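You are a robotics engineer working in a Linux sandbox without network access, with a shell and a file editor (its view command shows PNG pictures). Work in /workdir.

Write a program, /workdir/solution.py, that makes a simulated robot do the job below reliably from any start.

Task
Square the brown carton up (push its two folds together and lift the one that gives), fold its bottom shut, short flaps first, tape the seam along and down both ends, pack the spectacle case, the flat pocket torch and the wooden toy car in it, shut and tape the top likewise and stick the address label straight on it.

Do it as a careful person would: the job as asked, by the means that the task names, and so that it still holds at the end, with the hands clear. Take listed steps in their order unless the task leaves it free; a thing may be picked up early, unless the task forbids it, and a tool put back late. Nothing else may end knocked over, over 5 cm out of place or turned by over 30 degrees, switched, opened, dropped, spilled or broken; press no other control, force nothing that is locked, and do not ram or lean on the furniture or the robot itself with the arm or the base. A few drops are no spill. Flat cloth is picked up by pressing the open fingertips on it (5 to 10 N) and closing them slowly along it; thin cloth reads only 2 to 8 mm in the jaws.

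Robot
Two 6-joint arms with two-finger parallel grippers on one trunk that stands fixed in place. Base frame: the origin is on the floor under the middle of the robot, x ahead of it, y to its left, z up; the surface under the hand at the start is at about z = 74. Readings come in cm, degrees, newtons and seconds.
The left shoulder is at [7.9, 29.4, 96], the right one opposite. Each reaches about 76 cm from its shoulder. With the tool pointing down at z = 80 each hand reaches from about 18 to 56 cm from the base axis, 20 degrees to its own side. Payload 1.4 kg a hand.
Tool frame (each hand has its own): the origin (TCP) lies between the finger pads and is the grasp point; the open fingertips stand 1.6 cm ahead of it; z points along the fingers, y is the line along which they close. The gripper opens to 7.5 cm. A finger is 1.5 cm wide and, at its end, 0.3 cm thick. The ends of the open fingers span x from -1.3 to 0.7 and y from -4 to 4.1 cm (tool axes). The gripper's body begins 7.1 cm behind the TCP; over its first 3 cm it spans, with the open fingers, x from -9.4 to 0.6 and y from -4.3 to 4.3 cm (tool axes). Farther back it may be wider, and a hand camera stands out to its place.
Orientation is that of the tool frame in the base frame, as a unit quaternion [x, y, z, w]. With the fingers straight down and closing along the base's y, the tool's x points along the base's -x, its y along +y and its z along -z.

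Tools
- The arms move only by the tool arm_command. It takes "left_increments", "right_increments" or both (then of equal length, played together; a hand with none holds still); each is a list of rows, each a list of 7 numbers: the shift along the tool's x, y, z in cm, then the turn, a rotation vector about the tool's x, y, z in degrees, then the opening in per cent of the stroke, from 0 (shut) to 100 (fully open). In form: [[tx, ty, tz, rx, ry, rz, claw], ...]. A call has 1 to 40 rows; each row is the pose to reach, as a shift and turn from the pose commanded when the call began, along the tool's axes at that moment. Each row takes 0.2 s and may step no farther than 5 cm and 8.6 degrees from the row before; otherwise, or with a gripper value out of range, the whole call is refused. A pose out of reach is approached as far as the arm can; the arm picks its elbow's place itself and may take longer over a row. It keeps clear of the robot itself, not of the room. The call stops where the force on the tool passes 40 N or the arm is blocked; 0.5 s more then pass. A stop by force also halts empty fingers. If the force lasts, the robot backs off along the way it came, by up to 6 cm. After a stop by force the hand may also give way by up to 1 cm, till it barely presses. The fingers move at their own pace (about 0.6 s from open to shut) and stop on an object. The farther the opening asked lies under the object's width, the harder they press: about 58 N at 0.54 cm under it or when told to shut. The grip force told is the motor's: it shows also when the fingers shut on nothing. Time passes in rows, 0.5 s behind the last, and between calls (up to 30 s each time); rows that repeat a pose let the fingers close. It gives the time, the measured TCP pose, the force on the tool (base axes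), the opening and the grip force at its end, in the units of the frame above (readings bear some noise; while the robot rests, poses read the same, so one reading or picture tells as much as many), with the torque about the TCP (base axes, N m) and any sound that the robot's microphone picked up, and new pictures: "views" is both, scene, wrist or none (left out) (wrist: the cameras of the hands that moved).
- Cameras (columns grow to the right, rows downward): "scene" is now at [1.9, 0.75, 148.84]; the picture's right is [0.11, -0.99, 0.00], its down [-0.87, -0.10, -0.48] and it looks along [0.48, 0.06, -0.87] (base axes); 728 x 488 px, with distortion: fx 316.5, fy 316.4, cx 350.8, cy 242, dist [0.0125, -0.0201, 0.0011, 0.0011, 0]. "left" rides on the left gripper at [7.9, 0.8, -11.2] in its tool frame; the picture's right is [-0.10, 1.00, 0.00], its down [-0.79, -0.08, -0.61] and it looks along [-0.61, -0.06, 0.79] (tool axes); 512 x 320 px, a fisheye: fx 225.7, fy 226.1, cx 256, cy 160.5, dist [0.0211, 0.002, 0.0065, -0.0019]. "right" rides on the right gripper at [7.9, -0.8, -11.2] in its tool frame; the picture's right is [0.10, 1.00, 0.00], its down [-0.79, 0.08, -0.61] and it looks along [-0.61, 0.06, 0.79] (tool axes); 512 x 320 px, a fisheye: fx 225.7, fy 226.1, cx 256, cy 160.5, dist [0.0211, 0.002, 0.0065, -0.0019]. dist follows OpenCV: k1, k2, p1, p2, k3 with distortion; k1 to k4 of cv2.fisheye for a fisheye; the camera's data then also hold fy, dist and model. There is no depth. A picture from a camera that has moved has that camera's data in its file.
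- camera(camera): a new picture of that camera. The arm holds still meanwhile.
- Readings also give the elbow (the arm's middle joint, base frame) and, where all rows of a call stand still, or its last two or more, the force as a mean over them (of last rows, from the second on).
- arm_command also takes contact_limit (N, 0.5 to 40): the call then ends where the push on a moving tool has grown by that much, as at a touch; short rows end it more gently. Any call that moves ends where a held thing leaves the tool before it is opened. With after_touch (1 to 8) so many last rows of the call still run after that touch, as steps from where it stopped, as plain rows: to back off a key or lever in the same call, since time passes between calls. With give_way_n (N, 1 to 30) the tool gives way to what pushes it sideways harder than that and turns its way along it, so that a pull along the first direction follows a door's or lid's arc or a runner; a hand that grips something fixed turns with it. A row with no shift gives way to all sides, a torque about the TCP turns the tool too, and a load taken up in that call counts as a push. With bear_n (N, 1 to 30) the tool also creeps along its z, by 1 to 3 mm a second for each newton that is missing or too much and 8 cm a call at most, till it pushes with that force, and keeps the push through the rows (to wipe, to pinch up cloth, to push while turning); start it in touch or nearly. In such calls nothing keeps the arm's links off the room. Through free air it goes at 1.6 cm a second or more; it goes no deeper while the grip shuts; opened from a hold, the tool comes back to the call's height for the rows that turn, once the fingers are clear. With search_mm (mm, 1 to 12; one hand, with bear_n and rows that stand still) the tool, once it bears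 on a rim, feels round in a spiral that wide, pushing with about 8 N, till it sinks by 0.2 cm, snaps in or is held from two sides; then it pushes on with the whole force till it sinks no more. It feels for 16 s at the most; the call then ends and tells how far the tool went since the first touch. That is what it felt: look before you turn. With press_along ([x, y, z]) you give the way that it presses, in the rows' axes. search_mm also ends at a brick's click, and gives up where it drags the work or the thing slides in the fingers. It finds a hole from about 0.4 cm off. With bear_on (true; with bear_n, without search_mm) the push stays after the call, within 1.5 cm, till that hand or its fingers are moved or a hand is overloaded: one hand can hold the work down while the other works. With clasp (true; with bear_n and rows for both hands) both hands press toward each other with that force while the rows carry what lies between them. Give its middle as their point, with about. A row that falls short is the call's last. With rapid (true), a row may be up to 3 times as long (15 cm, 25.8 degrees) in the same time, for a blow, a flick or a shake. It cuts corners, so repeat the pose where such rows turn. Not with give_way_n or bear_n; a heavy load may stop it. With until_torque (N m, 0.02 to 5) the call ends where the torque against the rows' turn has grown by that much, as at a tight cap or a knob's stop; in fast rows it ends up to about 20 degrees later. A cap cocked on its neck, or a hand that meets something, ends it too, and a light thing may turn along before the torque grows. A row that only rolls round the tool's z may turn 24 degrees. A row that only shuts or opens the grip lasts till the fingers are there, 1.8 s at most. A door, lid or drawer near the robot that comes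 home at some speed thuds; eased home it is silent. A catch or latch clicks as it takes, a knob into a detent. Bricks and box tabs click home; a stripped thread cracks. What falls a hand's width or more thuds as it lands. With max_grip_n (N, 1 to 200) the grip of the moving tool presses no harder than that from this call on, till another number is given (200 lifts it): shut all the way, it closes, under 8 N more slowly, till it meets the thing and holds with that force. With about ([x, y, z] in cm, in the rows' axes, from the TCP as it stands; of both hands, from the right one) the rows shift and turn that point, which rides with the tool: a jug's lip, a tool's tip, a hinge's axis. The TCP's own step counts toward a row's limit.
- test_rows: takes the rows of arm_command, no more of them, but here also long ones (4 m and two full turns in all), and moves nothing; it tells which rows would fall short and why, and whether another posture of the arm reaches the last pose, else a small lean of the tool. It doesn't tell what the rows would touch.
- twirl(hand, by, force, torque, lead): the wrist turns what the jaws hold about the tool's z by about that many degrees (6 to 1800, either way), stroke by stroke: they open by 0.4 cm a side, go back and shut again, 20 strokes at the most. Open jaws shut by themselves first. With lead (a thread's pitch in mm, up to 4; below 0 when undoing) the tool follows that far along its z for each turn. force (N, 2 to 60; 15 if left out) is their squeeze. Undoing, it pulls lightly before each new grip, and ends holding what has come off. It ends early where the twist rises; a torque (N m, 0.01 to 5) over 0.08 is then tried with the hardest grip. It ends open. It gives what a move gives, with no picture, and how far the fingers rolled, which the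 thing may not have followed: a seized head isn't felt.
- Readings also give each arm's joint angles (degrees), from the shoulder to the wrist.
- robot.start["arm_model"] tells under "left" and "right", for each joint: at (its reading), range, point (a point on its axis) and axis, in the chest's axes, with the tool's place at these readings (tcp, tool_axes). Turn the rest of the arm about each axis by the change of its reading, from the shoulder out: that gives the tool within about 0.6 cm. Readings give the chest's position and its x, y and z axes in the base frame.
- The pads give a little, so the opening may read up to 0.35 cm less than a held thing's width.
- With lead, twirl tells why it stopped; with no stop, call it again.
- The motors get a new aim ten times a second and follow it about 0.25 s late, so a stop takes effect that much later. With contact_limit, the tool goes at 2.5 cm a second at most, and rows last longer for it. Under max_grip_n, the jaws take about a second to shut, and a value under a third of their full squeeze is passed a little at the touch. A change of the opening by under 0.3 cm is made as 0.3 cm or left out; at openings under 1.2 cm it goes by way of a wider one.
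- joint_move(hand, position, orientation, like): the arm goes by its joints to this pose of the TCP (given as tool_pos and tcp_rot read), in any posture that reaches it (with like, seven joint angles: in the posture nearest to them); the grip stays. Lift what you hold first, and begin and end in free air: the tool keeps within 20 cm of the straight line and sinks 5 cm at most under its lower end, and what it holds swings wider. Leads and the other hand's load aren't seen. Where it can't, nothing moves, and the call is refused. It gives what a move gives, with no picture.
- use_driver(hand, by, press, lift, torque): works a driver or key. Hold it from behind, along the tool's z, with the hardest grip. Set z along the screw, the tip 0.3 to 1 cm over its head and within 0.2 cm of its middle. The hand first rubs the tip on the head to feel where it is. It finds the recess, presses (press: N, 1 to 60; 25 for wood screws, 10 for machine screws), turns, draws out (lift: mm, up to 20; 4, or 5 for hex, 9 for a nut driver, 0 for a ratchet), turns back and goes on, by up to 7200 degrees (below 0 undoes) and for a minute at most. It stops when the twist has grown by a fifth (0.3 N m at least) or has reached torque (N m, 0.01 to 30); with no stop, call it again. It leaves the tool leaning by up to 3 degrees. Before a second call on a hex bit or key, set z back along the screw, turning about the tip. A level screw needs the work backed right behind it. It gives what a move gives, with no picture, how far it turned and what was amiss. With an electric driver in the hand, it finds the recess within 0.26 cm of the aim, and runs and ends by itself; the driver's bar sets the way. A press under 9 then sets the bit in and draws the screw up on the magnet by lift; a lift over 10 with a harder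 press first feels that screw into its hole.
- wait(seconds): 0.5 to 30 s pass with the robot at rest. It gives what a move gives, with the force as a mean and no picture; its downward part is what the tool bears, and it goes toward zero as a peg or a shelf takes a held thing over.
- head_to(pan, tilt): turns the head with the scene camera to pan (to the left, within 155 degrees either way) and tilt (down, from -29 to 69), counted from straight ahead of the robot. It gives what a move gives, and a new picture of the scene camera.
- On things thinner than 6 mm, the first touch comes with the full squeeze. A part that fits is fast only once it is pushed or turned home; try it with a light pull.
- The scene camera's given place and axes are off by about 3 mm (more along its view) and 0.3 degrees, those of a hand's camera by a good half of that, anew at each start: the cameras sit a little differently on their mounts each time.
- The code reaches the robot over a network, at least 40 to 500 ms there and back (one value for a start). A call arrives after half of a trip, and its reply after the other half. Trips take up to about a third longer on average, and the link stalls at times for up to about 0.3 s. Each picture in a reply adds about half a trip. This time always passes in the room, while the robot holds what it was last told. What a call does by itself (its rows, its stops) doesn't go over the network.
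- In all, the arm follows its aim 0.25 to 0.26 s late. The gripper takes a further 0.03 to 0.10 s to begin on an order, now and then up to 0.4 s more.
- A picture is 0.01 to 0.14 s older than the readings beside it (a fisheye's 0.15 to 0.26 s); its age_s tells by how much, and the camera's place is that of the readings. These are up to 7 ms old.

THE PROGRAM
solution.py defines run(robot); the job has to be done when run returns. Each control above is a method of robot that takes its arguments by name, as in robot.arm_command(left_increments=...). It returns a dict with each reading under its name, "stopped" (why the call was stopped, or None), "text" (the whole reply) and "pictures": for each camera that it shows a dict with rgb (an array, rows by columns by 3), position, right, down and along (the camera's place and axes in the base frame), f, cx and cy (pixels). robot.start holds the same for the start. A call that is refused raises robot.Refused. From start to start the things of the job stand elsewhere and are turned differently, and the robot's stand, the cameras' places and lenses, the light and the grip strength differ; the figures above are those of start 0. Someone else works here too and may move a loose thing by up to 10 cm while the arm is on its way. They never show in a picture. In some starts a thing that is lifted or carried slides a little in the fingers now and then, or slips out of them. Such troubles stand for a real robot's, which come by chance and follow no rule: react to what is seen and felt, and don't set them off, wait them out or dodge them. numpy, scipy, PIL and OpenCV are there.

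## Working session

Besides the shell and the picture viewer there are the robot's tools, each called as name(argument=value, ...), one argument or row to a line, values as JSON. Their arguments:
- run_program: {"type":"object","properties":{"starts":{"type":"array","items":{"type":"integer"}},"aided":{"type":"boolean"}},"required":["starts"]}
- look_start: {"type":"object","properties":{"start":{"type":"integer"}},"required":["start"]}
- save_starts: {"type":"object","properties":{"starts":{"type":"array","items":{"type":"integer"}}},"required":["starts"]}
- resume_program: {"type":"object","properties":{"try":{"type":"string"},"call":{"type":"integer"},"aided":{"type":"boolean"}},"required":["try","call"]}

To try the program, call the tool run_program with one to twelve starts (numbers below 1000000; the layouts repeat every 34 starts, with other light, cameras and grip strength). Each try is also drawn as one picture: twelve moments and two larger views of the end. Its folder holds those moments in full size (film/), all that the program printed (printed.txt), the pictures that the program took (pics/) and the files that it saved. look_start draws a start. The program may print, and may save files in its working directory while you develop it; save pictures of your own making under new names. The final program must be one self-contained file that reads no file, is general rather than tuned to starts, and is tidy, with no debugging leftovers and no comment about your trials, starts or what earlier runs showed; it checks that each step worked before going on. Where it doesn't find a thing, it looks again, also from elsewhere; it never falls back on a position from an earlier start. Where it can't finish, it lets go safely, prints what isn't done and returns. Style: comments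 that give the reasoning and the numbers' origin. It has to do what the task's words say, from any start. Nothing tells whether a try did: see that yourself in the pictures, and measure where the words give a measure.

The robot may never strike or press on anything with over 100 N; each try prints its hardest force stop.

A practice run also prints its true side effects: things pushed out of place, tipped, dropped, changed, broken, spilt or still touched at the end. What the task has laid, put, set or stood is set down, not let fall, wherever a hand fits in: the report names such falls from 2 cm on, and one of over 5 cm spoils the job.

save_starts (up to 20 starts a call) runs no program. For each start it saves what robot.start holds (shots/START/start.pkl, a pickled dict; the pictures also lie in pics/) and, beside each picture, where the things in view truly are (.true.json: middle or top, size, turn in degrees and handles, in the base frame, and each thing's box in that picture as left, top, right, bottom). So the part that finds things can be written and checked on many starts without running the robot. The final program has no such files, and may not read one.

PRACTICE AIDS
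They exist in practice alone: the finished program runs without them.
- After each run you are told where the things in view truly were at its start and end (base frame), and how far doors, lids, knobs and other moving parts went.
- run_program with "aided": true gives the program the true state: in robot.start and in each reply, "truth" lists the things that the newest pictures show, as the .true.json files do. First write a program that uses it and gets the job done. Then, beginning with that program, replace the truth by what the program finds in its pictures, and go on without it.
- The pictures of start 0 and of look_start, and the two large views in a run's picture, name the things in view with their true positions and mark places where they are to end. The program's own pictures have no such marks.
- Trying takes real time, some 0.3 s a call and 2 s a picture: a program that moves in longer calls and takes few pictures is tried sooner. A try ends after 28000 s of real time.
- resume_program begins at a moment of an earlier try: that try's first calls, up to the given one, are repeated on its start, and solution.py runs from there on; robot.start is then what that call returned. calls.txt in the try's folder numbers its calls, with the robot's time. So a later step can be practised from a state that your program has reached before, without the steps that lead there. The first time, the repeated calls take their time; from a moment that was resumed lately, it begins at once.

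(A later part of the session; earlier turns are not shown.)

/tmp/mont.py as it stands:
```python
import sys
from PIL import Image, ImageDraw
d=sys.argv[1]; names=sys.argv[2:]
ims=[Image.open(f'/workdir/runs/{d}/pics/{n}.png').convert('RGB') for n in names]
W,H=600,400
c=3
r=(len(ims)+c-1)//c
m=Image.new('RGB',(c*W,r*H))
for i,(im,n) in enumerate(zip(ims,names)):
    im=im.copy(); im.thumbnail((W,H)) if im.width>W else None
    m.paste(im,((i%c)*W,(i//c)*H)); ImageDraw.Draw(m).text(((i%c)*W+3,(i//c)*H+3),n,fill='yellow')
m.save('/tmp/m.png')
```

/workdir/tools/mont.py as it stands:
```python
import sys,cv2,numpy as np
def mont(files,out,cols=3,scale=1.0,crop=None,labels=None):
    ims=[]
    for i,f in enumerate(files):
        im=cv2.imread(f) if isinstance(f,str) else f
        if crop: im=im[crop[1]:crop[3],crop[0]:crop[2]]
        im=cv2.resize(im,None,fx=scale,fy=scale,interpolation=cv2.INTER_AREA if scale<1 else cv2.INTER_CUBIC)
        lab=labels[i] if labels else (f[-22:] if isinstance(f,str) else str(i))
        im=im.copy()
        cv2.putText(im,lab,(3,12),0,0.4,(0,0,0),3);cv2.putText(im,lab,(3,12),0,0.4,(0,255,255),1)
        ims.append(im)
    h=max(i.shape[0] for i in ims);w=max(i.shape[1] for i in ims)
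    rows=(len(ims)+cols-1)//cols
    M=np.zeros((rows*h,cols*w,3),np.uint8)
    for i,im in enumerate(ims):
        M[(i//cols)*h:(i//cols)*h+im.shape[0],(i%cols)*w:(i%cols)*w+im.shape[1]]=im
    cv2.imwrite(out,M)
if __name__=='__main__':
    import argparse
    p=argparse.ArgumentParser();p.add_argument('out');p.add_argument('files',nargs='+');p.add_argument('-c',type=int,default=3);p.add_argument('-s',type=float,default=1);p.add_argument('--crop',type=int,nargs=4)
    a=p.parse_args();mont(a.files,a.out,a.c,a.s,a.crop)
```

View /tmp/m.png

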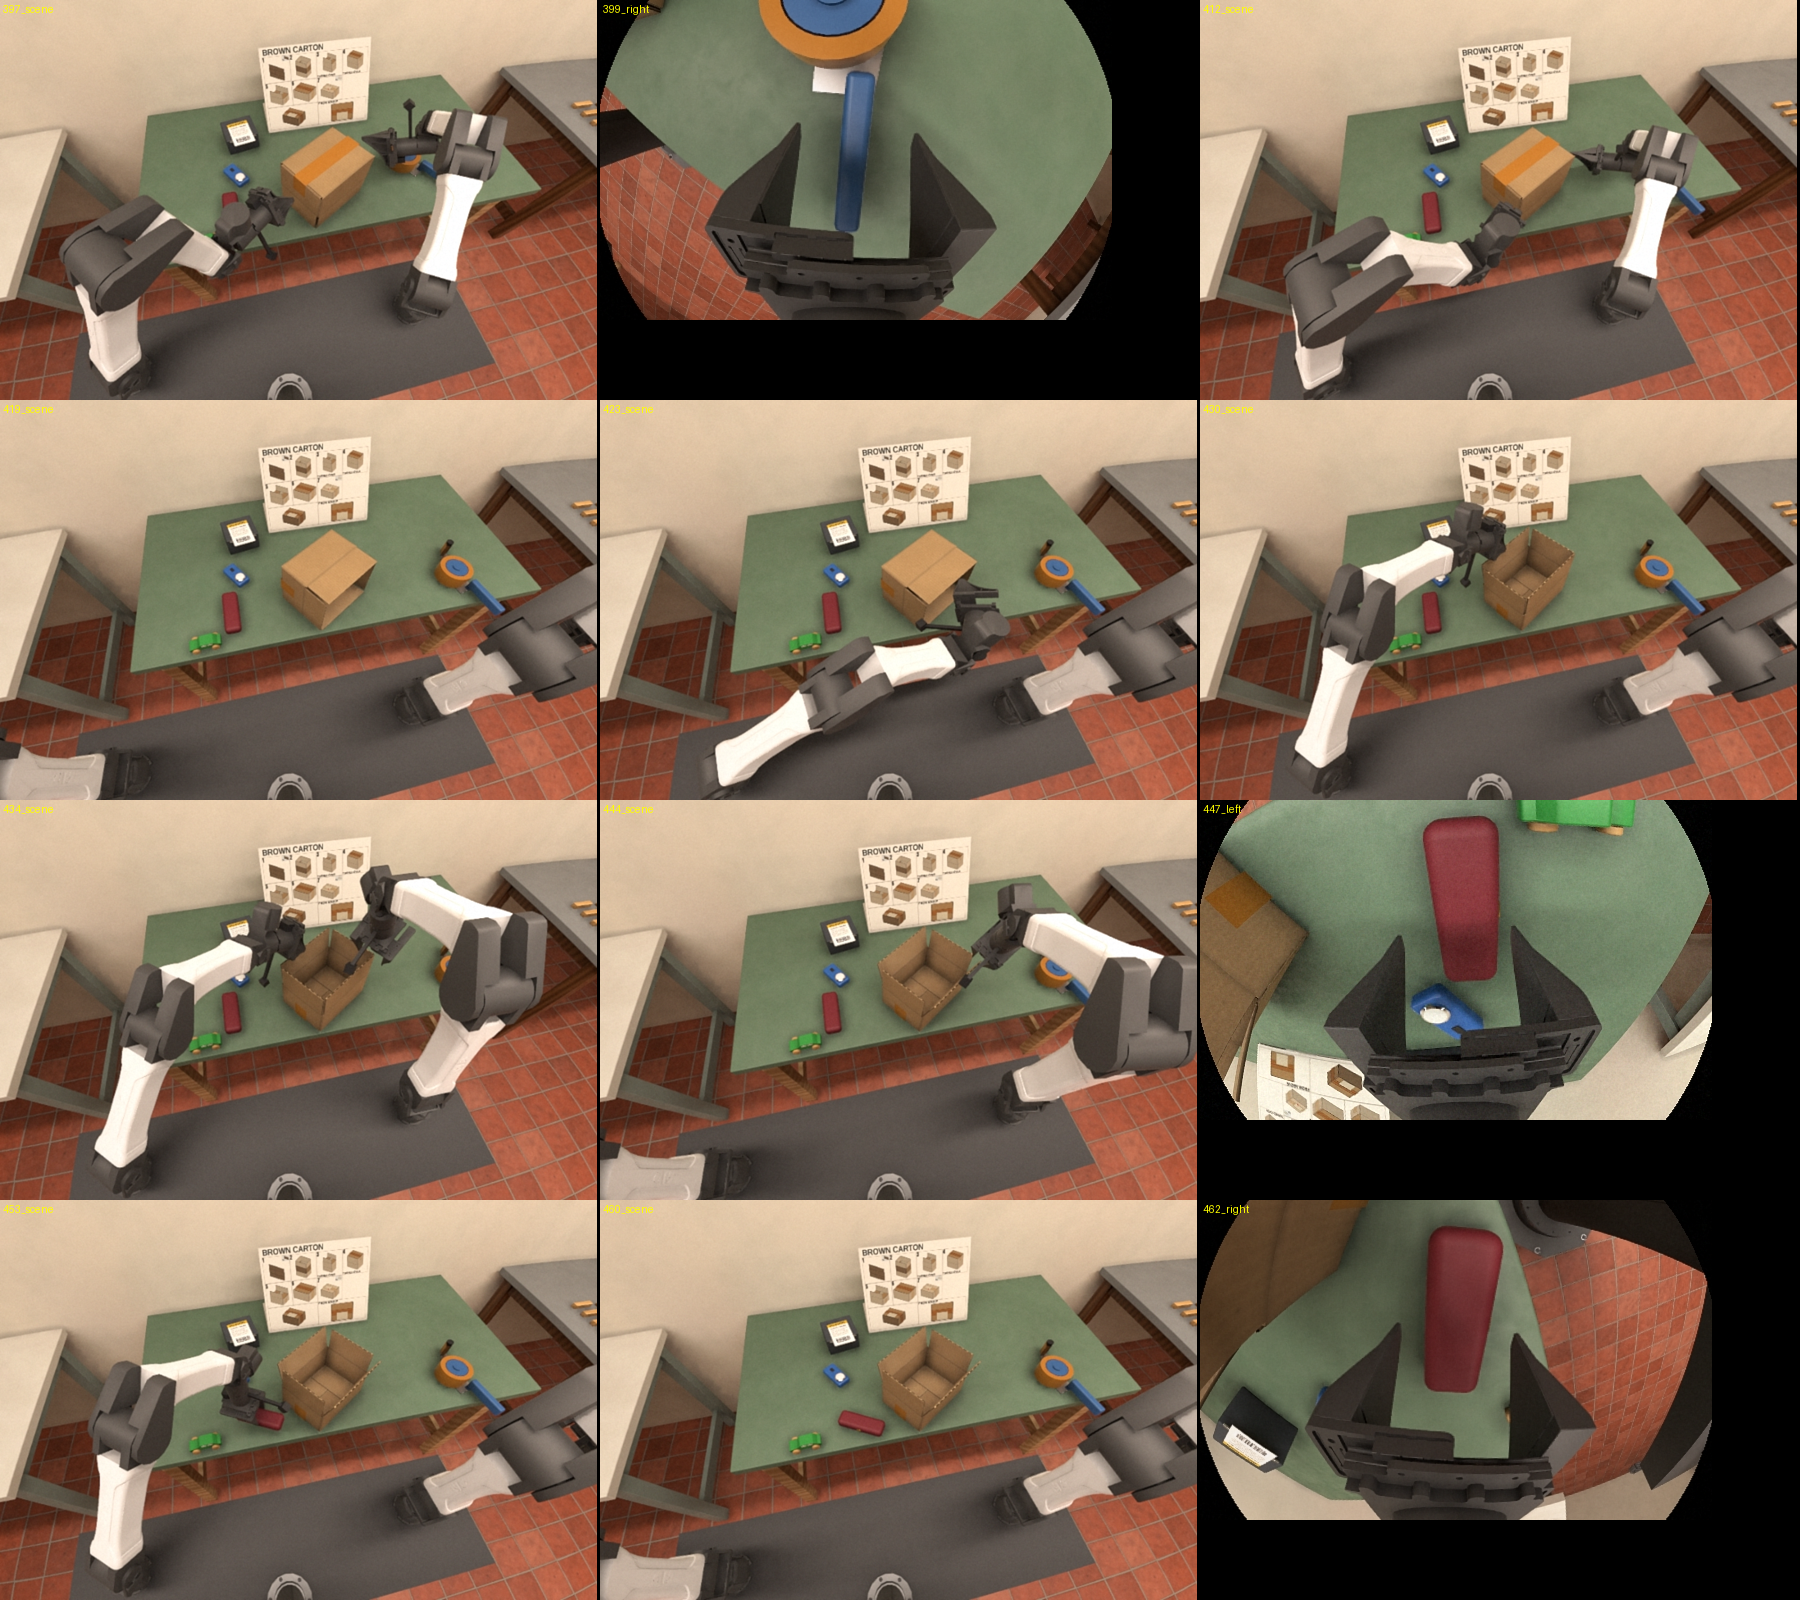

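```bash
cd /workdir; python3 /tmp/mont.py 097_start270 483_left 485_scene 487_left 494_left 496_scene 503_left 505_scene 507_left 509_scene
```

```text
(no output)
```

View /tmp/m.png

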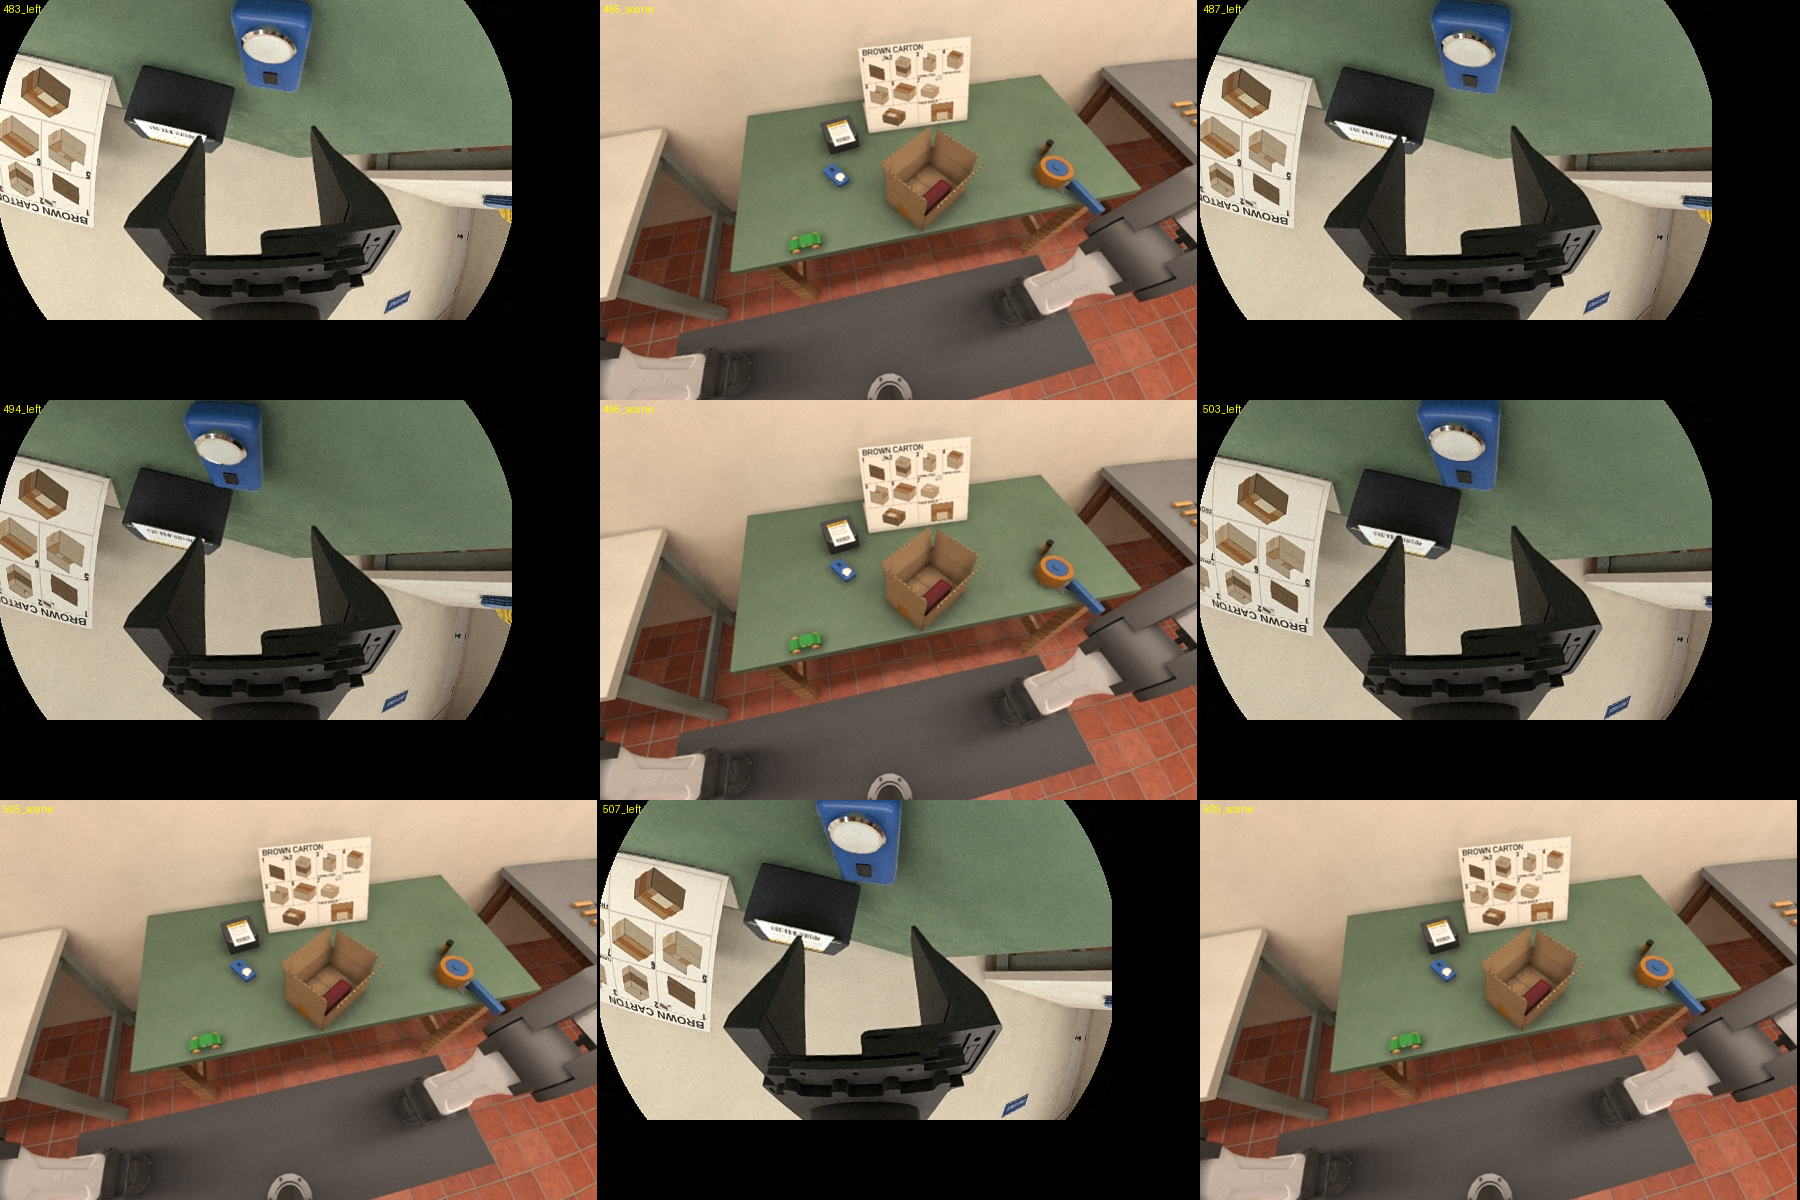

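```bash
cd /workdir; cat src/see.py
```

```text
# ---------------------------------------------------------------- seeing
# Colours as log(red / green) and log(blue / green), less those of the table. That cancels the
# light and the camera's cast: what is left varies by about 0.03.
TINTS = {"table": (0, 0), "card": (0.4, -0.16), "tape": (0.6, -0.5), "red": (0.98, 0.28), "blue": (-0.22, 0.55),
         "lime": (-0.6, -0.5), "grey": (0.17, 0.17), "floor": (0.7, 0)}


def log_colours(rgb):
    c = np.log(cv2.GaussianBlur(rgb, (0, 0), 0.8).astype(np.float32) + 4)
    return np.dstack([c[..., 0] - c[..., 1], c[..., 2] - c[..., 1], c[..., 1]])


def table_colour(rgb):
    """The colour of the dull green table, or None if hardly any of it shows."""
    c = log_colours(rgb)
    green = (np.abs(c[..., 0] + 0.18) < 0.15) & (np.abs(c[..., 1] + 0.3) < 0.2)
    return np.median(c[green], 0) if green.mean() > 0.03 else None


def corners(block):
    return apply(block.T, np.array(list(itertools.product((-1, 1), repeat=3))) * block.half)


def prism(T, outline, low, high):
    """The points of an outline in the xy plane of T, at two heights."""
    return apply(T, [[x, y, z] for x, y in outline for z in (low, high)])


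def oblong(length, width, round_by=0.0):
    return [(i * (length / 2 - a), j * (width / 2 - b)) for i in (-1, 1) for j in (-1, 1)
            for a, b in ((round_by, 0), (0, round_by))]


def circle(x, y, radius):
    return [(x + radius * cos(a), y + radius * sin(a)) for a in range(0, 360, 20)]


def lying(x, y, yaw):
    return pose([x, y, TABLE], rot(Z, yaw))


def grown(mask, by):
    return cv2.dilate(mask.astype(np.uint8), cv2.getStructuringElement(cv2.MORPH_ELLIPSE, (2 * by + 1,) * 2)) > 0


class Sight(View):
    """A view whose pixels are sorted by colour. Things are found by fitting their outlines to these."""

    def __init__(self, pic, table, tcp=None):
        super().__init__(pic)
        self.tcp = tcp  # of the hand that carries the camera
        c = log_colours(self.rgb) - table
        self.light = c[..., 2]
        self.kinds = np.argmin([np.hypot(c[..., 0] - a, c[..., 1] - b) for a, b in TINTS.values()], 0)
        # The fingers are so dark that their tint means nothing.
        self.kinds[self.light < -2.0] = list(TINTS).index("grey")

    def mask(self, *names):
        return np.isin(self.kinds, [list(TINTS).index(name) for name in names])

    def draw(self, solids, window=None, zoom=1):
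        """The silhouette of convex solids, each given by its points, within a window (x, y, width, height)."""
        x, y, w, h = window or (0, 0, *self.kinds.shape[::-1])
        canvas = np.zeros((h * zoom, w * zoom), np.uint8)
        px = ((self.project(np.vstack(solids)) - (x, y) + 0.5) * zoom - 0.5) * 16
        for part in np.split(px.round().astype(np.int32), np.cumsum([len(s) for s in solids])[:-1]):
            cv2.fillConvexPoly(canvas, cv2.convexHull(part), 1, shift=4)
        return canvas

    def behind(self, spheres, margin=1.5):
        """The pixels that these balls may cover."""
        cube = np.array([unit(d) for d in itertools.product((-1, 0, 1), repeat=3) if any(d)])
        ahead = [b for b in spheres if (b[:3] - self.T[:3, 3]) @ self.T[:3, 2] > b[3] + margin]
        return self.draw([b[:3] + (b[3] + margin) * cube for b in ahead]) > 0 if ahead else self.kinds < 0

    def blobs(self, mask, z, least):
        """The middles, on the level z, of the three largest patches that cover at least so many square cm."""
        _, _, stats, middles = cv2.connectedComponentsWithStats(mask.astype(np.uint8))
        found = []
        for i in 1 + np.argsort(-stats[1:, 4])[:3]:
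            p = self.on_plane(middles[i], z * Z)[0]
            if stats[i, 4] * (np.linalg.norm(p - self.T[:3, 3]) / self.K[0, 0]) ** 2 > least:
                found.append(p)
        return found

    def fit(self, score, solids, starts, spread):
        """The parameters whose silhouette gathers the most score (1 for the thing, -1 against it, 0 unknown).

        The search begins at the best of the starts; what the picture leaves open stays there. Also gives
        the shares of the silhouette that speak for it and against it.
        """
        score, spread = score.astype(np.float32), np.asarray(spread, float)
        start = np.asarray(max(starts, key=lambda p: score[self.draw(solids(*p)) > 0].sum()), float)
        window = cv2.boundingRect(grown(self.draw(solids(*start)), 25).astype(np.uint8))
        x, y, w, h = window
        if not w:
            return start, 0.0, 1.0
        zoom = 3 if w * h < 12000 else 2
        fine = cv2.resize(score[y:y + h, x:x + w], None, fx=zoom, fy=zoom)

        def loss(p):
            inside = self.draw(solids(*p), window, zoom)
            return 5 * np.sum(((p - start) / spread) ** 2) - cv2.mean(fine, inside)[0] * cv2.countNonZero(inside) / zoom**2

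        best = start
        for size in (1, -0.5, 0.25):
            simplex = np.vstack([best, best + np.diag(spread * size)])
            options = dict(initial_simplex=simplex, xatol=0.05, fatol=0.5, maxfev=70 * len(start))
            best = minimize(loss, best, method="Nelder-Mead", options=options).x
        inside = fine[self.draw(solids(*best), window, zoom) > 0]
        return (best, np.mean(inside > 0.5), np.mean(inside < -0.5)) if len(inside) else (start, 0.0, 1.0)

    def search(self, score, solids, seeds, yaws, least, long=False):
        """The pose on the table of a thing whose solids(pose) lie round one of the seeds, or None.

        A hand is tilted by some degrees against its reading. To its camera the table then seems tilted, which would
        misplace a long thing by 3 cm if it were not fitted too.
        """
        def seen(x, y, yaw, *tilt):
            T = lying(x, y, yaw)
            return solids(pose(self.tcp, from_rotvec([*tilt, 0])) @ shifted(T, -self.tcp) if tilt else T)

        count = 5 if long and self.fisheye else 3
        # The seed of a long thing is off if the picture's edge cuts it.
        shifts = (0, -2.5, 2.5) if long else (0,)
        for p in seeds:
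            starts = [(p[0] + x, p[1] + y, yaw, 0, 0)[:count] for x in shifts for y in shifts for yaw in yaws]
            found, share, against = self.fit(score, seen, starts, (2, 2, 12, 3, 3)[:count])
            if share > least and against < max(0.12, 0.25 * share):
                return lying(*found[:3])
        return None

    def dark_line(self, T, length, piece, ground):
        """The sharpest dark line that runs along x within 3 cm of the origin of T, with such ground on both sides.
        Gives its y, and by how much the best piece of it is darker."""
        xs, ys = np.arange(-length / 2, length / 2, 0.25), np.arange(-3.8, 3.8, 0.1)
        px = self.project(apply(T, [[x, y, 0] for x in xs for y in ys])).reshape(len(xs), len(ys), 2).astype(np.float32)
        light, ground = (cv2.remap(image.astype(np.float32), px, None, cv2.INTER_LINEAR) for image in (self.light, ground))
        depth = (np.minimum(light[:, :-16], light[:, 16:]) - light[:, 8:-8]) * (ground[:, :-16] * ground[:, 16:] > 0.99)
        depth = cv2.blur(depth, (3, 4 * piece), borderType=cv2.BORDER_CONSTANT).max(0)
        return ys[8 + depth.argmax()], depth.max()

    def table(self):
        """The outline of the table top in the base frame."""
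        solid = cv2.morphologyEx(self.mask("table").astype(np.uint8), cv2.MORPH_OPEN, np.ones((7, 7)))
        hull = cv2.convexHull(cv2.findNonZero(solid))
        return cv2.convexHull(self.on_plane(hull[:, 0], TABLE * Z)[:, :2].astype(np.float32))


# The things to pack: colour and size.
GOODS = {"spectacle case": ("red", (14.8, 5.2, 3.4)), "wooden toy car": ("lime", (9.6, 4.9, 3.8)),
         "flat pocket torch": ("blue", (10.0, 5.0, 3.0))}


def good_solids(name, T):
    length, width, height = GOODS[name][1]
    if name == "wooden toy car":  # a low body between the wheels, with a cabin on it
        return [prism(T, oblong(9.2, 3.2), 1.0, 2.3), prism(T, oblong(3.4, 2.8), 2.3, height - 0.2)]
    return [prism(T, oblong(length, width, 0.7), 0.4, height - 0.4)]


def find_good(name, sight, allowed):
    # Closing the mask fills the highlights in, which are as pale as the table.
    own = ~grown(~grown(sight.mask(GOODS[name][0]) & allowed, 3), 3)
    seeds = sight.blobs(own, TABLE + 2, 12)
    return sight.search(own * 1.0 - (sight.mask("table") & ~own), partial(good_solids, name), seeds, range(0, 180, 15), 0.45)


# The tape gun's frame has its origin in the roller, x from the handle toward the roller, y to the side
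# of the roll, and z along the roller. Sizes from the pictures.
ROLLER, ROLL, ROLL_RADIUS, HANDLE_Y, GUN_HALF = 1.2, vec(-10.45, 5.75, 0), 5.3, 3.2, 2.9
GUN_WEIGHT, GUN_MIDDLE = 4.5, vec(-13, 4.5, 0)


def gun_solids(G):
    handle = [(x - 23.05, y + HANDLE_Y) for x, y in oblong(13.1, 2.2)]
    return [prism(G, circle(*ROLL[:2], ROLL_RADIUS), -2.45, 2.45), prism(G, handle, -1.6, 1.6)]


def on_back(G):
    return G[2, 2] < 0


def gun_blocks(G):
    return [Block(G @ pose([-8, 5, 0]), (18, 12.5, 5.8)), Block(G @ pose([-23, HANDLE_Y, 0]), (13, 2.4, 3.4))]


def find_gun(sight, allowed, back=None):
    """A strip of tape has the roll's colour too, so the blue handle has to show. A gun that has fallen may lie on its
    back, where a grey plate covers most of the roll and of its blue hub. A hand's camera sees the hub too flat to tell
    that, so there back says how the gun lies."""
    blue, plate = sight.mask("blue") & allowed, sight.mask("grey") & (sight.light > -0.7)
    own = sight.mask("tape") & allowed | blue
    from_roll, from_handle = pose(GUN_HALF * Z - ROLL), pose(GUN_HALF * Z, rot(X, 180)) @ pose([23, -HANDLE_Y, 0])
    ways = [(from_roll, own, sight.blobs(own & ~blue, TABLE + 4, 15), 0.6),
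            (from_handle, own | plate & allowed, sight.blobs(blue, TABLE + 2, 15), 0.45)]
    for from_seed, mask, seeds, least in ways:
        score = mask * 1.0 - sight.mask("table")
        for seed in seeds:
            T = sight.search(score, lambda T: gun_solids(T @ from_seed), [seed], range(0, 360, 10), least, True)
            if T is None:
                continue
            G = T @ from_seed
            handle = sight.draw(gun_solids(G)[1:]) > 0
            hub = sight.draw([prism(shifted(G, 2.6 * Z), circle(*ROLL[:2], 2.5), 0, 0)]) > 0
            covered = hub.any() and plate[hub].mean() > max(0.3, blue[hub].mean() - 0.2)
            if blue[handle].sum() >= 0.2 * handle.sum() and on_back(G) == (back if sight.fisheye else covered):
                return G
    return None


def flat_solids(T):
    return [prism(T, oblong(LENGTH + WIDTH, HEIGHT + 2 * FLAP - 0.3), 0.1, 1.1)]


def find_flat_carton(sight, allowed):
    """The middle of the flat carton, with x along its walls toward the robot's right."""
    own = sight.mask("card") & allowed
    seeds = sight.blobs(own, TABLE + 1, 300)
    return sight.search(own * 1.0 - sight.mask("table"), flat_solids, seeds, range(-170, -9, 10), 0.5)


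# The label, with x toward its yellow head, lies on top of its feeder and juts out at the other end.
LABEL, FEEDER = (11.4, 7.6), (11.8, 12.0, 7.5)


def label_solids(T):
    return [prism(T, oblong(*LABEL), 0, 0)]


def feeder_blocks(label):
    return [Block(label @ pose([2.6, 0, -FEEDER[2] / 2]), FEEDER), Block(label, vec(*LABEL, 0) + 1)]


def find_label(sight, allowed):
    z = TABLE + FEEDER[2]
    white = sight.mask("grey") & (sight.light > 0.15) & allowed
    head = sight.mask("tape") & grown(white, 6)
    # Closing the mask fills the print in.
    own = ~grown(~grown(white | head, 3), 3)
    for p in sight.blobs(head, z, 2):
        def solids(T):
            return [prism(T @ pose([-4.7, 0, 0]), oblong(*LABEL), FEEDER[2], FEEDER[2])]
        T = sight.search(own * 2.0 - 1, solids, [p], range(0, 360, 10), 0.85)
        if T is not None:
            return T @ pose([-4.7, 0, FEEDER[2]])
    return None


# The leaflet stands like a roof, with x pointing away from the robot: its width, front foot, ridge and back foot.
LEAFLET, FOOT, RIDGE, BACK = 42.0, vec(-10.4, 0, 0), vec(5.3, 0, 26.5), vec(8.9, 0, 0)


def leaflet_solids(T):
    return [apply(T, [p + side * LEAFLET / 2 * Y for side in (-1, 1) for p in (FOOT, RIDGE, BACK)])]


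def leaflet_blocks(T):
    return [Block(T @ pose((p + RIDGE) / 2, frame(RIDGE - p, y=Y)), (0.6, LEAFLET, np.linalg.norm(RIDGE - p)))
            for p in (FOOT, BACK)]


def find_leaflet(sight, allowed):
    own = (sight.mask("grey") & (sight.light > 0.1) | sight.mask("card", "tape")) & allowed
    seeds = sight.blobs(own, TABLE + 3, 150)
    return sight.search(own * 1.0 - sight.mask("table"), leaflet_solids, seeds, range(-40, 41, 10), 0.1)


def upright_blocks(size, T):
    return [Block(T @ pose(size[2] / 2 * Z), size)]


# For each thing: how it is found, its outline for the cameras and its room for the arms. They are looked
# for in this order, since the later ones share colours with the earlier ones.
Kind = namedtuple("Kind", "find solids blocks")
KINDS = {"carton": Kind(find_flat_carton, flat_solids, partial(upright_blocks, (LENGTH + WIDTH, HEIGHT + 2 * FLAP, 1.2))),
         "tape gun": Kind(find_gun, gun_solids, gun_blocks),
         **{name: Kind(partial(find_good, name), partial(good_solids, name), partial(upright_blocks, size))
            for name, (_, size) in GOODS.items()},
         "leaflet": Kind(find_leaflet, leaflet_solids, leaflet_blocks),
         "label": Kind(find_label, label_solids, feeder_blocks)}
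```

```bash
cd /workdir; cat runs/097_start270/pics/483_left.json; cat py; sed -n 1,200p src/steps1.py
```

```text
{"position": [48.28, -0.38, 85.39], "right": [-0.461, 0.8763, -0.1401], "down": [0.0835, 0.2, 0.9762], "along": [0.8835, 0.4383, -0.1654], "f": 225.7, "cx": 256.0, "cy": 160.5, "fy": 226.1, "dist": [0.0211, 0.002, 0.0065, -0.0019], "model": "fisheye", "age_s": 0.222}#!/bin/bash
cd /workdir; PYTHONPATH=/workdir/tools:$PYTHONPATH exec python3 "$@"


# ---------------------------------------------------------------- keeping track
# Both arms turned out to the sides, and head poses (pan, tilt). From the first, the whole table shows.
PARKED = {hand: chain(hand, vec(yaw, -5, 5, 80, 0, 0))[0] for hand, yaw in zip(HANDS, (82, -82))}
HEAD_POSES = [(-12, 58), (20, 55), (-40, 55), (-12, 40)]
OPEN = 7.5
LOOSE = [*GOODS, "tape gun"]


class Job(Arms):
    """The arms, and what is known about the things on the table."""

    def __init__(self, robot):
        super().__init__(robot)
        self.places, self.colours, self.head = {}, {}, None
        self.held, self.packed = {}, set()  # by hand: a loose thing, the grip on it and where it was taken
        self.outline = self.carton = self.bench = self.gun_home = None
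        self.label_grip, self.label_laid = None, False
        self.reserved = np.zeros((0, 4))  # balls round what the coming moves will sweep over

    def put(self, name, T):
        self.places[name], self.blocks[name] = T, KINDS[name].blocks(T)
        if name == "carton":
            self.walls = []

    def remove(self, name):
        self.places.pop(name, None)
        self.blocks.pop(name, None)

    def put_carton(self, carton):
        self.remove("carton")
        self.carton, self.blocks["carton"], self.walls = carton, carton.hull(), carton.blocks()

    def reserve(self, spheres=np.zeros((0, 4))):
        self.reserved = spheres[spheres[:, 2] - spheres[:, 3] < TABLE + 8]

    def others(self, *names):
        return [block for name, blocks in self.blocks.items() if name not in names for block in blocks]

    def inside_edge(self, points):
        """How far the points all are within the table's edge."""
        return min(cv2.pointPolygonTest(self.outline, (float(p[0]), float(p[1])), True) for p in points)

    def pinching(self, hand):
        return CARD / 3 < self.width(hand) < 1

    def back_off(self, hand):
        """Draws a hand back along its fingers till it is clear of the carton, and away from the arm's limits."""
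        for _ in range(4):
            T = self.at(hand)
            out = outward(hand, T)
            goals = [shifted(turned(drawn_back(T, 5.5), cross(Z, out), tilt, apply(T, -4 * Z)), up * Z - inward * out)
                     for tilt in (0, 12, -12) for inward in (0, 1.5, 3) for up in (1.5, 0)]
            with contextlib.suppress(Stopped):
                self.move(hand, T, max(goals, key=lambda goal: min(5, solve(hand, goal)[1])), step=1.2)
            if room(self.body(hand), self.blocks.get("carton", ())) > 0:
                return

    def park(self, *hands):
        for hand in hands:
            if differ(self.aim[hand], self.at(hand), 2, 8):
                # The hand still bears on something.
                self.move(hand, shifted(self.at(hand), 5 * Z))
            if gap(self.aim[hand], PARKED[hand])[0] > 1:
                self.travel(hand, PARKED[hand])

    def look(self, camera="scene", head=HEAD_POSES[0]):
        if camera == "scene" and head != self.head:
            reply, self.head = self.call("head_to", pan=head[0], tilt=head[1]), head
        else:
            reply = self.call("camera", camera=camera)
        pic = reply["pictures"][camera]
        colour = table_colour(pic["rgb"])
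        if colour is not None:
            self.colours[camera] = colour
        if not self.colours:
            raise Failed("cannot see the table")
        colour = self.colours.get(camera, next(iter(self.colours.values())))
        return Sight(pic, colour, self.at(camera)[:3, 3] if camera in HANDS else None)

    def find(self, name, sight):
        """Looks for a thing where no other one is known to be. Tells whether it showed."""
        known = self.places.get(name)
        if sight.fisheye:
            allowed = sight.draw([prism(known, circle(0, 0, 32), 0, 0)]) > 0
        else:
            allowed = grown(sight.draw([prism(pose(TABLE * Z), self.outline[:, 0], 0, 0)]), 3)
        solids = [solid for n, T in self.places.items() if n != name for solid in KINDS[n].solids(T)]
        if name == "tape gun" and self.walls:
            solids += self.carton.panels()
        if solids:
            allowed &= ~grown(sight.draw(solids), 3)
        told = [on_back(known)] if name == "tape gun" and sight.fisheye else []
        T = KINDS[name].find(sight, allowed, *told)
        if T is not None and on_back(T) and self.gun_home is None:
            # The gun has not been lifted yet, so that is the blue torch beside something pale.
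            return False
        if T is not None:
            # The goods are the same from either end: keep the end that was meant.
            turn = 180 if name in GOODS and known is not None and T[:3, 0] @ known[:3, 0] < 0 else 0
            self.put(name, T @ pose(0 * Z, rot(Z, turn)))
        return T is not None

    def gone(self, name, sight):
        """Whether the table shows where a thing lay."""
        outline = sight.draw(KINDS[name].solids(self.places[name])) > 0
        return (outline & sight.mask("table")).sum() > 0.4 * outline.sum()

    def review(self, sight):
        """Finds again the things that have been moved. True if none has."""
        moved = [name for name in LOOSE if name in self.places and self.gone(name, sight)]
        for name in moved:
            self.find(name, sight)
        return not moved

    def search(self, *names):
        """Looks for things with the head, from pose to pose and with the free arms out of the way.

        What is hidden where it was last seen is taken to be there still; a hand looks for itself before it takes it.
        """
        self.park(*[hand for hand in HANDS if hand not in self.held])
        for head in HEAD_POSES:
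            sight = self.look(head=head)
            if self.outline is None:
                self.outline = sight.table()
            names = [name for name in names if not self.find(name, sight)]
            if not names:
                return
        sight = self.look()
        names = [name for name in names if name not in LOOSE or name not in self.places or self.gone(name, sight)]
        if names:
            raise Failed("cannot find the " + ", ".join(names))

    def printed(self, sight):
        """The leaflet's pixels. Its drawings have the card's colour."""
        return grown(sight.draw(KINDS["leaflet"].solids(self.places["leaflet"])), 2)

    def fit_carton(self, sight, guess, around, shear=0, tilt=0):
        """Fits the carton's place on the table, and its shear and its tilt about the seam within so many degrees.
        None if it doesn't fit."""
        def model(*values):
            x, y, yaw, more, tipped = np.eye(5)[:, free] @ values
            carton = guess.but(T=turned(guess.T, guess.seam, tipped, guess.middle), shear=guess.shear + more)
            return carton.moved(vec(x, y, 0), yaw).resting()

        hidden = sight.behind(np.vstack([self.body(hand) for hand in HANDS]), 0.7) & ~sight.mask("table")
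        # The goods and the label show amid the card.
        card = sight.mask("card", "tape")
        hidden |= sight.mask("red", "blue", "lime") | binary_fill_holes(card)
        if self.label_grip or self.label_laid:
            hidden |= grown(sight.mask("grey") & (sight.light > 0.1), 2) & ~sight.mask("table")
        score = np.where(card, ~self.printed(sight), -1.0 * ~hidden)
        free = np.flatnonzero([1, 1, 1, shear, tilt])
        shifts = np.linspace(-around, around, 2 * int(around / 2.5) + 1)
        starts = itertools.product(shifts, shifts, [0], np.unique(np.linspace(-shear, shear, 5)), np.unique([-tilt, 0]))
        found, share, against = sight.fit(score, lambda *p: model(*p).panels(), np.array(list(starts))[:, free],
                                          vec(2, 2, 8, 10, 5)[free])
        drawn = sight.draw(model(*found).panels())
        known = [solid for name, T in self.places.items() for solid in KINDS[name].solids(T)]
        beside = (sight.mask("card") & grown(drawn, 20) & ~grown(drawn | sight.draw(known), 2)).sum() / drawn.sum()
        bare = sight.mask("table")[drawn > 0].mean()
        if TRACE > 1: print("      fit %.2f %.2f %.3f %.3f" % (share, against, beside, bare))
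        # Deep shade inside is not of the card's colour either, so a snug outline will also do.
        fits = against < 0.08 and beside < 0.06 or against < 0.25 and beside + bare < 0.06
        return model(*found) if share > 0.25 and fits else None

    def see_carton(self, guess, shear=0, tilt=0):
        """Looks for the carton near the guess and then up to 10 cm from it, each time from three head poses."""
        if guess.axis[2] > 0.9 and not any(map(self.pinching, HANDS)):
            guess = guess.but(T=pose(guess.middle, frame(Z, x=guess.seam)))
        for around, head in itertools.product((1.5, 10), HEAD_POSES[:3]):
            sight = self.look(head=head)
            self.review(sight)
            carton = self.fit_carton(sight, guess, around, shear, tilt)
            if carton:
                self.put_carton(carton)
                return carton
        return None


def footing(job, place, overhang):
    """How well the carton stands there: away from the feeder and the leaflet, and not farther over the table's edge."""
    body = Block(place @ pose(10 * Z), (LENGTH + 0.7, WIDTH + 0.7, 20))
    free = room(body.balls(), job.blocks["label"] + job.blocks["leaflet"])
    return min(free, 6) + 2 * min(job.inside_edge(corners(body)) + overhang, 0)


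def choose_bench(job):
    """Where the carton is to stand for folding and packing.

    By the joints' ranges, both hands can pinch its flaps if its seam heads -57 degrees through (46, -23). Nearer to the
    robot, the seam has to be farther right and more across, or the left hand would meet the robot's stand.
    """
    def place(nearer, aside, turn):
        return lying(46 - nearer, -23 - 0.13 * nearer * abs(nearer) + aside, -57 - 0.8 * nearer - 0.17 * nearer ** 2 + turn)

    def worth(nearer, aside, turn):
        return footing(job, place(nearer, aside, turn), -1) - 0.25 * abs(nearer) - 0.3 * abs(aside) - 0.2 * abs(turn)
```

```bash
cd /workdir; grep -n "class View" -A32 src/geo.py src/model.py | cut -c1-160; python3 /tmp/mont.py 097_start262 $(ls runs/097_start262/pics | grep png | sed 's/.png//' | awk -F_ '$1>=370 && $1<=412' | head -9); ls runs/097_start262/pics | grep png | awk -F_ '$1>=350' | tr '\n' ' '
```

```text
src/geo.py:154:class View:
src/geo.py-155-    """One picture with its camera model."""
src/geo.py-156-
src/geo.py-157-    def __init__(self, pic):
src/geo.py-158-        self.rgb = np.ascontiguousarray(pic["rgb"])
src/geo.py-159-        self.T = pose(pic["position"], np.column_stack([pic["right"], pic["down"], pic["along"]]))
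src/geo.py-160-        u, _, vt = np.linalg.svd(self.T[:3, :3])
src/geo.py-161-        self.T[:3, :3] = u @ vt
src/geo.py-162-        self.K = np.array([[pic["f"], 0, pic["cx"]], [0, pic.get("fy", pic["f"]), pic["cy"]], [0, 0, 1.0]])
src/geo.py-163-        self.dist = np.array(pic.get("dist", np.zeros(5)), float)
src/geo.py-164-        self.fisheye = pic.get("model") == "fisheye"
src/geo.py-165-
src/geo.py-166-    def project(self, pts):
src/geo.py-167-        c = apply(inv(self.T), pts)
src/geo.py-168-        x, y, z = c[..., 0], c[..., 1], c[..., 2]
src/geo.py-169-        k = self.dist
src/geo.py-170-        if self.fisheye:
src/geo.py-171-            r = np.hypot(x, y) + 1e-9
src/geo.py-172-            t = np.arctan2(r, z)
src/geo.py-173-            s = t * (1 + k[0] * t**2 + k[1] * t**4 + k[2] * t**6 + k[3] * t**8) / r
src/geo.py-174-            u, v = x * s, y * s
src/geo.py-175-        else:
src/geo.py-176-            z = np.maximum(z, 1e-3)
src/geo.py-177-            x, y = np.clip(x / z, -1.6, 1.6), np.clip(y / z, -1.6, 1.6)
src/geo.py-178-            r2 = x * x + y * y
src/geo.py-179-            s = 1 + k[0] * r2 + k[1] * r2**2 + k[4] * r2**3
src/geo.py-180-            u = x * s + 2 * k[2] * x * y + k[3] * (r2 + 2 * x * x)
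src/geo.py-181-            v = y * s + k[2] * (r2 + 2 * y * y) + 2 * k[3] * x * y
src/geo.py-182-        return np.stack([u * self.K[0, 0] + self.K[0, 2], v * self.K[1, 1] + self.K[1, 2]], -1)
src/geo.py-183-
src/geo.py-184-    def rays(self, px):
src/geo.py-185-        px = np.asarray(px, float).reshape(-1, 1, 2)
src/geo.py-186-        if self.fisheye:
355_scene.png 359_scene.png 366_scene.png 376_scene.png 378_right.png 381_left.png 383_left.png 389_scene.png 396_scene.png 398_right.png 407_scene.png 408_scene.png 409_scene.png 410_scene.png 411_scene.png 412_scene.png 413_scene.png 414_scene.png 415_scene.png 416_scene.png 417_scene.png 418_scene.png 419_scene.png 420_scene.png 421_scene.png 422_scene.png 423_scene.png 424_scene.png 425_scene.png 426_scene.png 427_scene.png 428_scene.png 429_scene.png 430_scene.png 431_scene.png 432_scene.png 433_scene.png 434_scene.png 435_scene.png 436_scene.png 438_right.png 449_scene.png 
```

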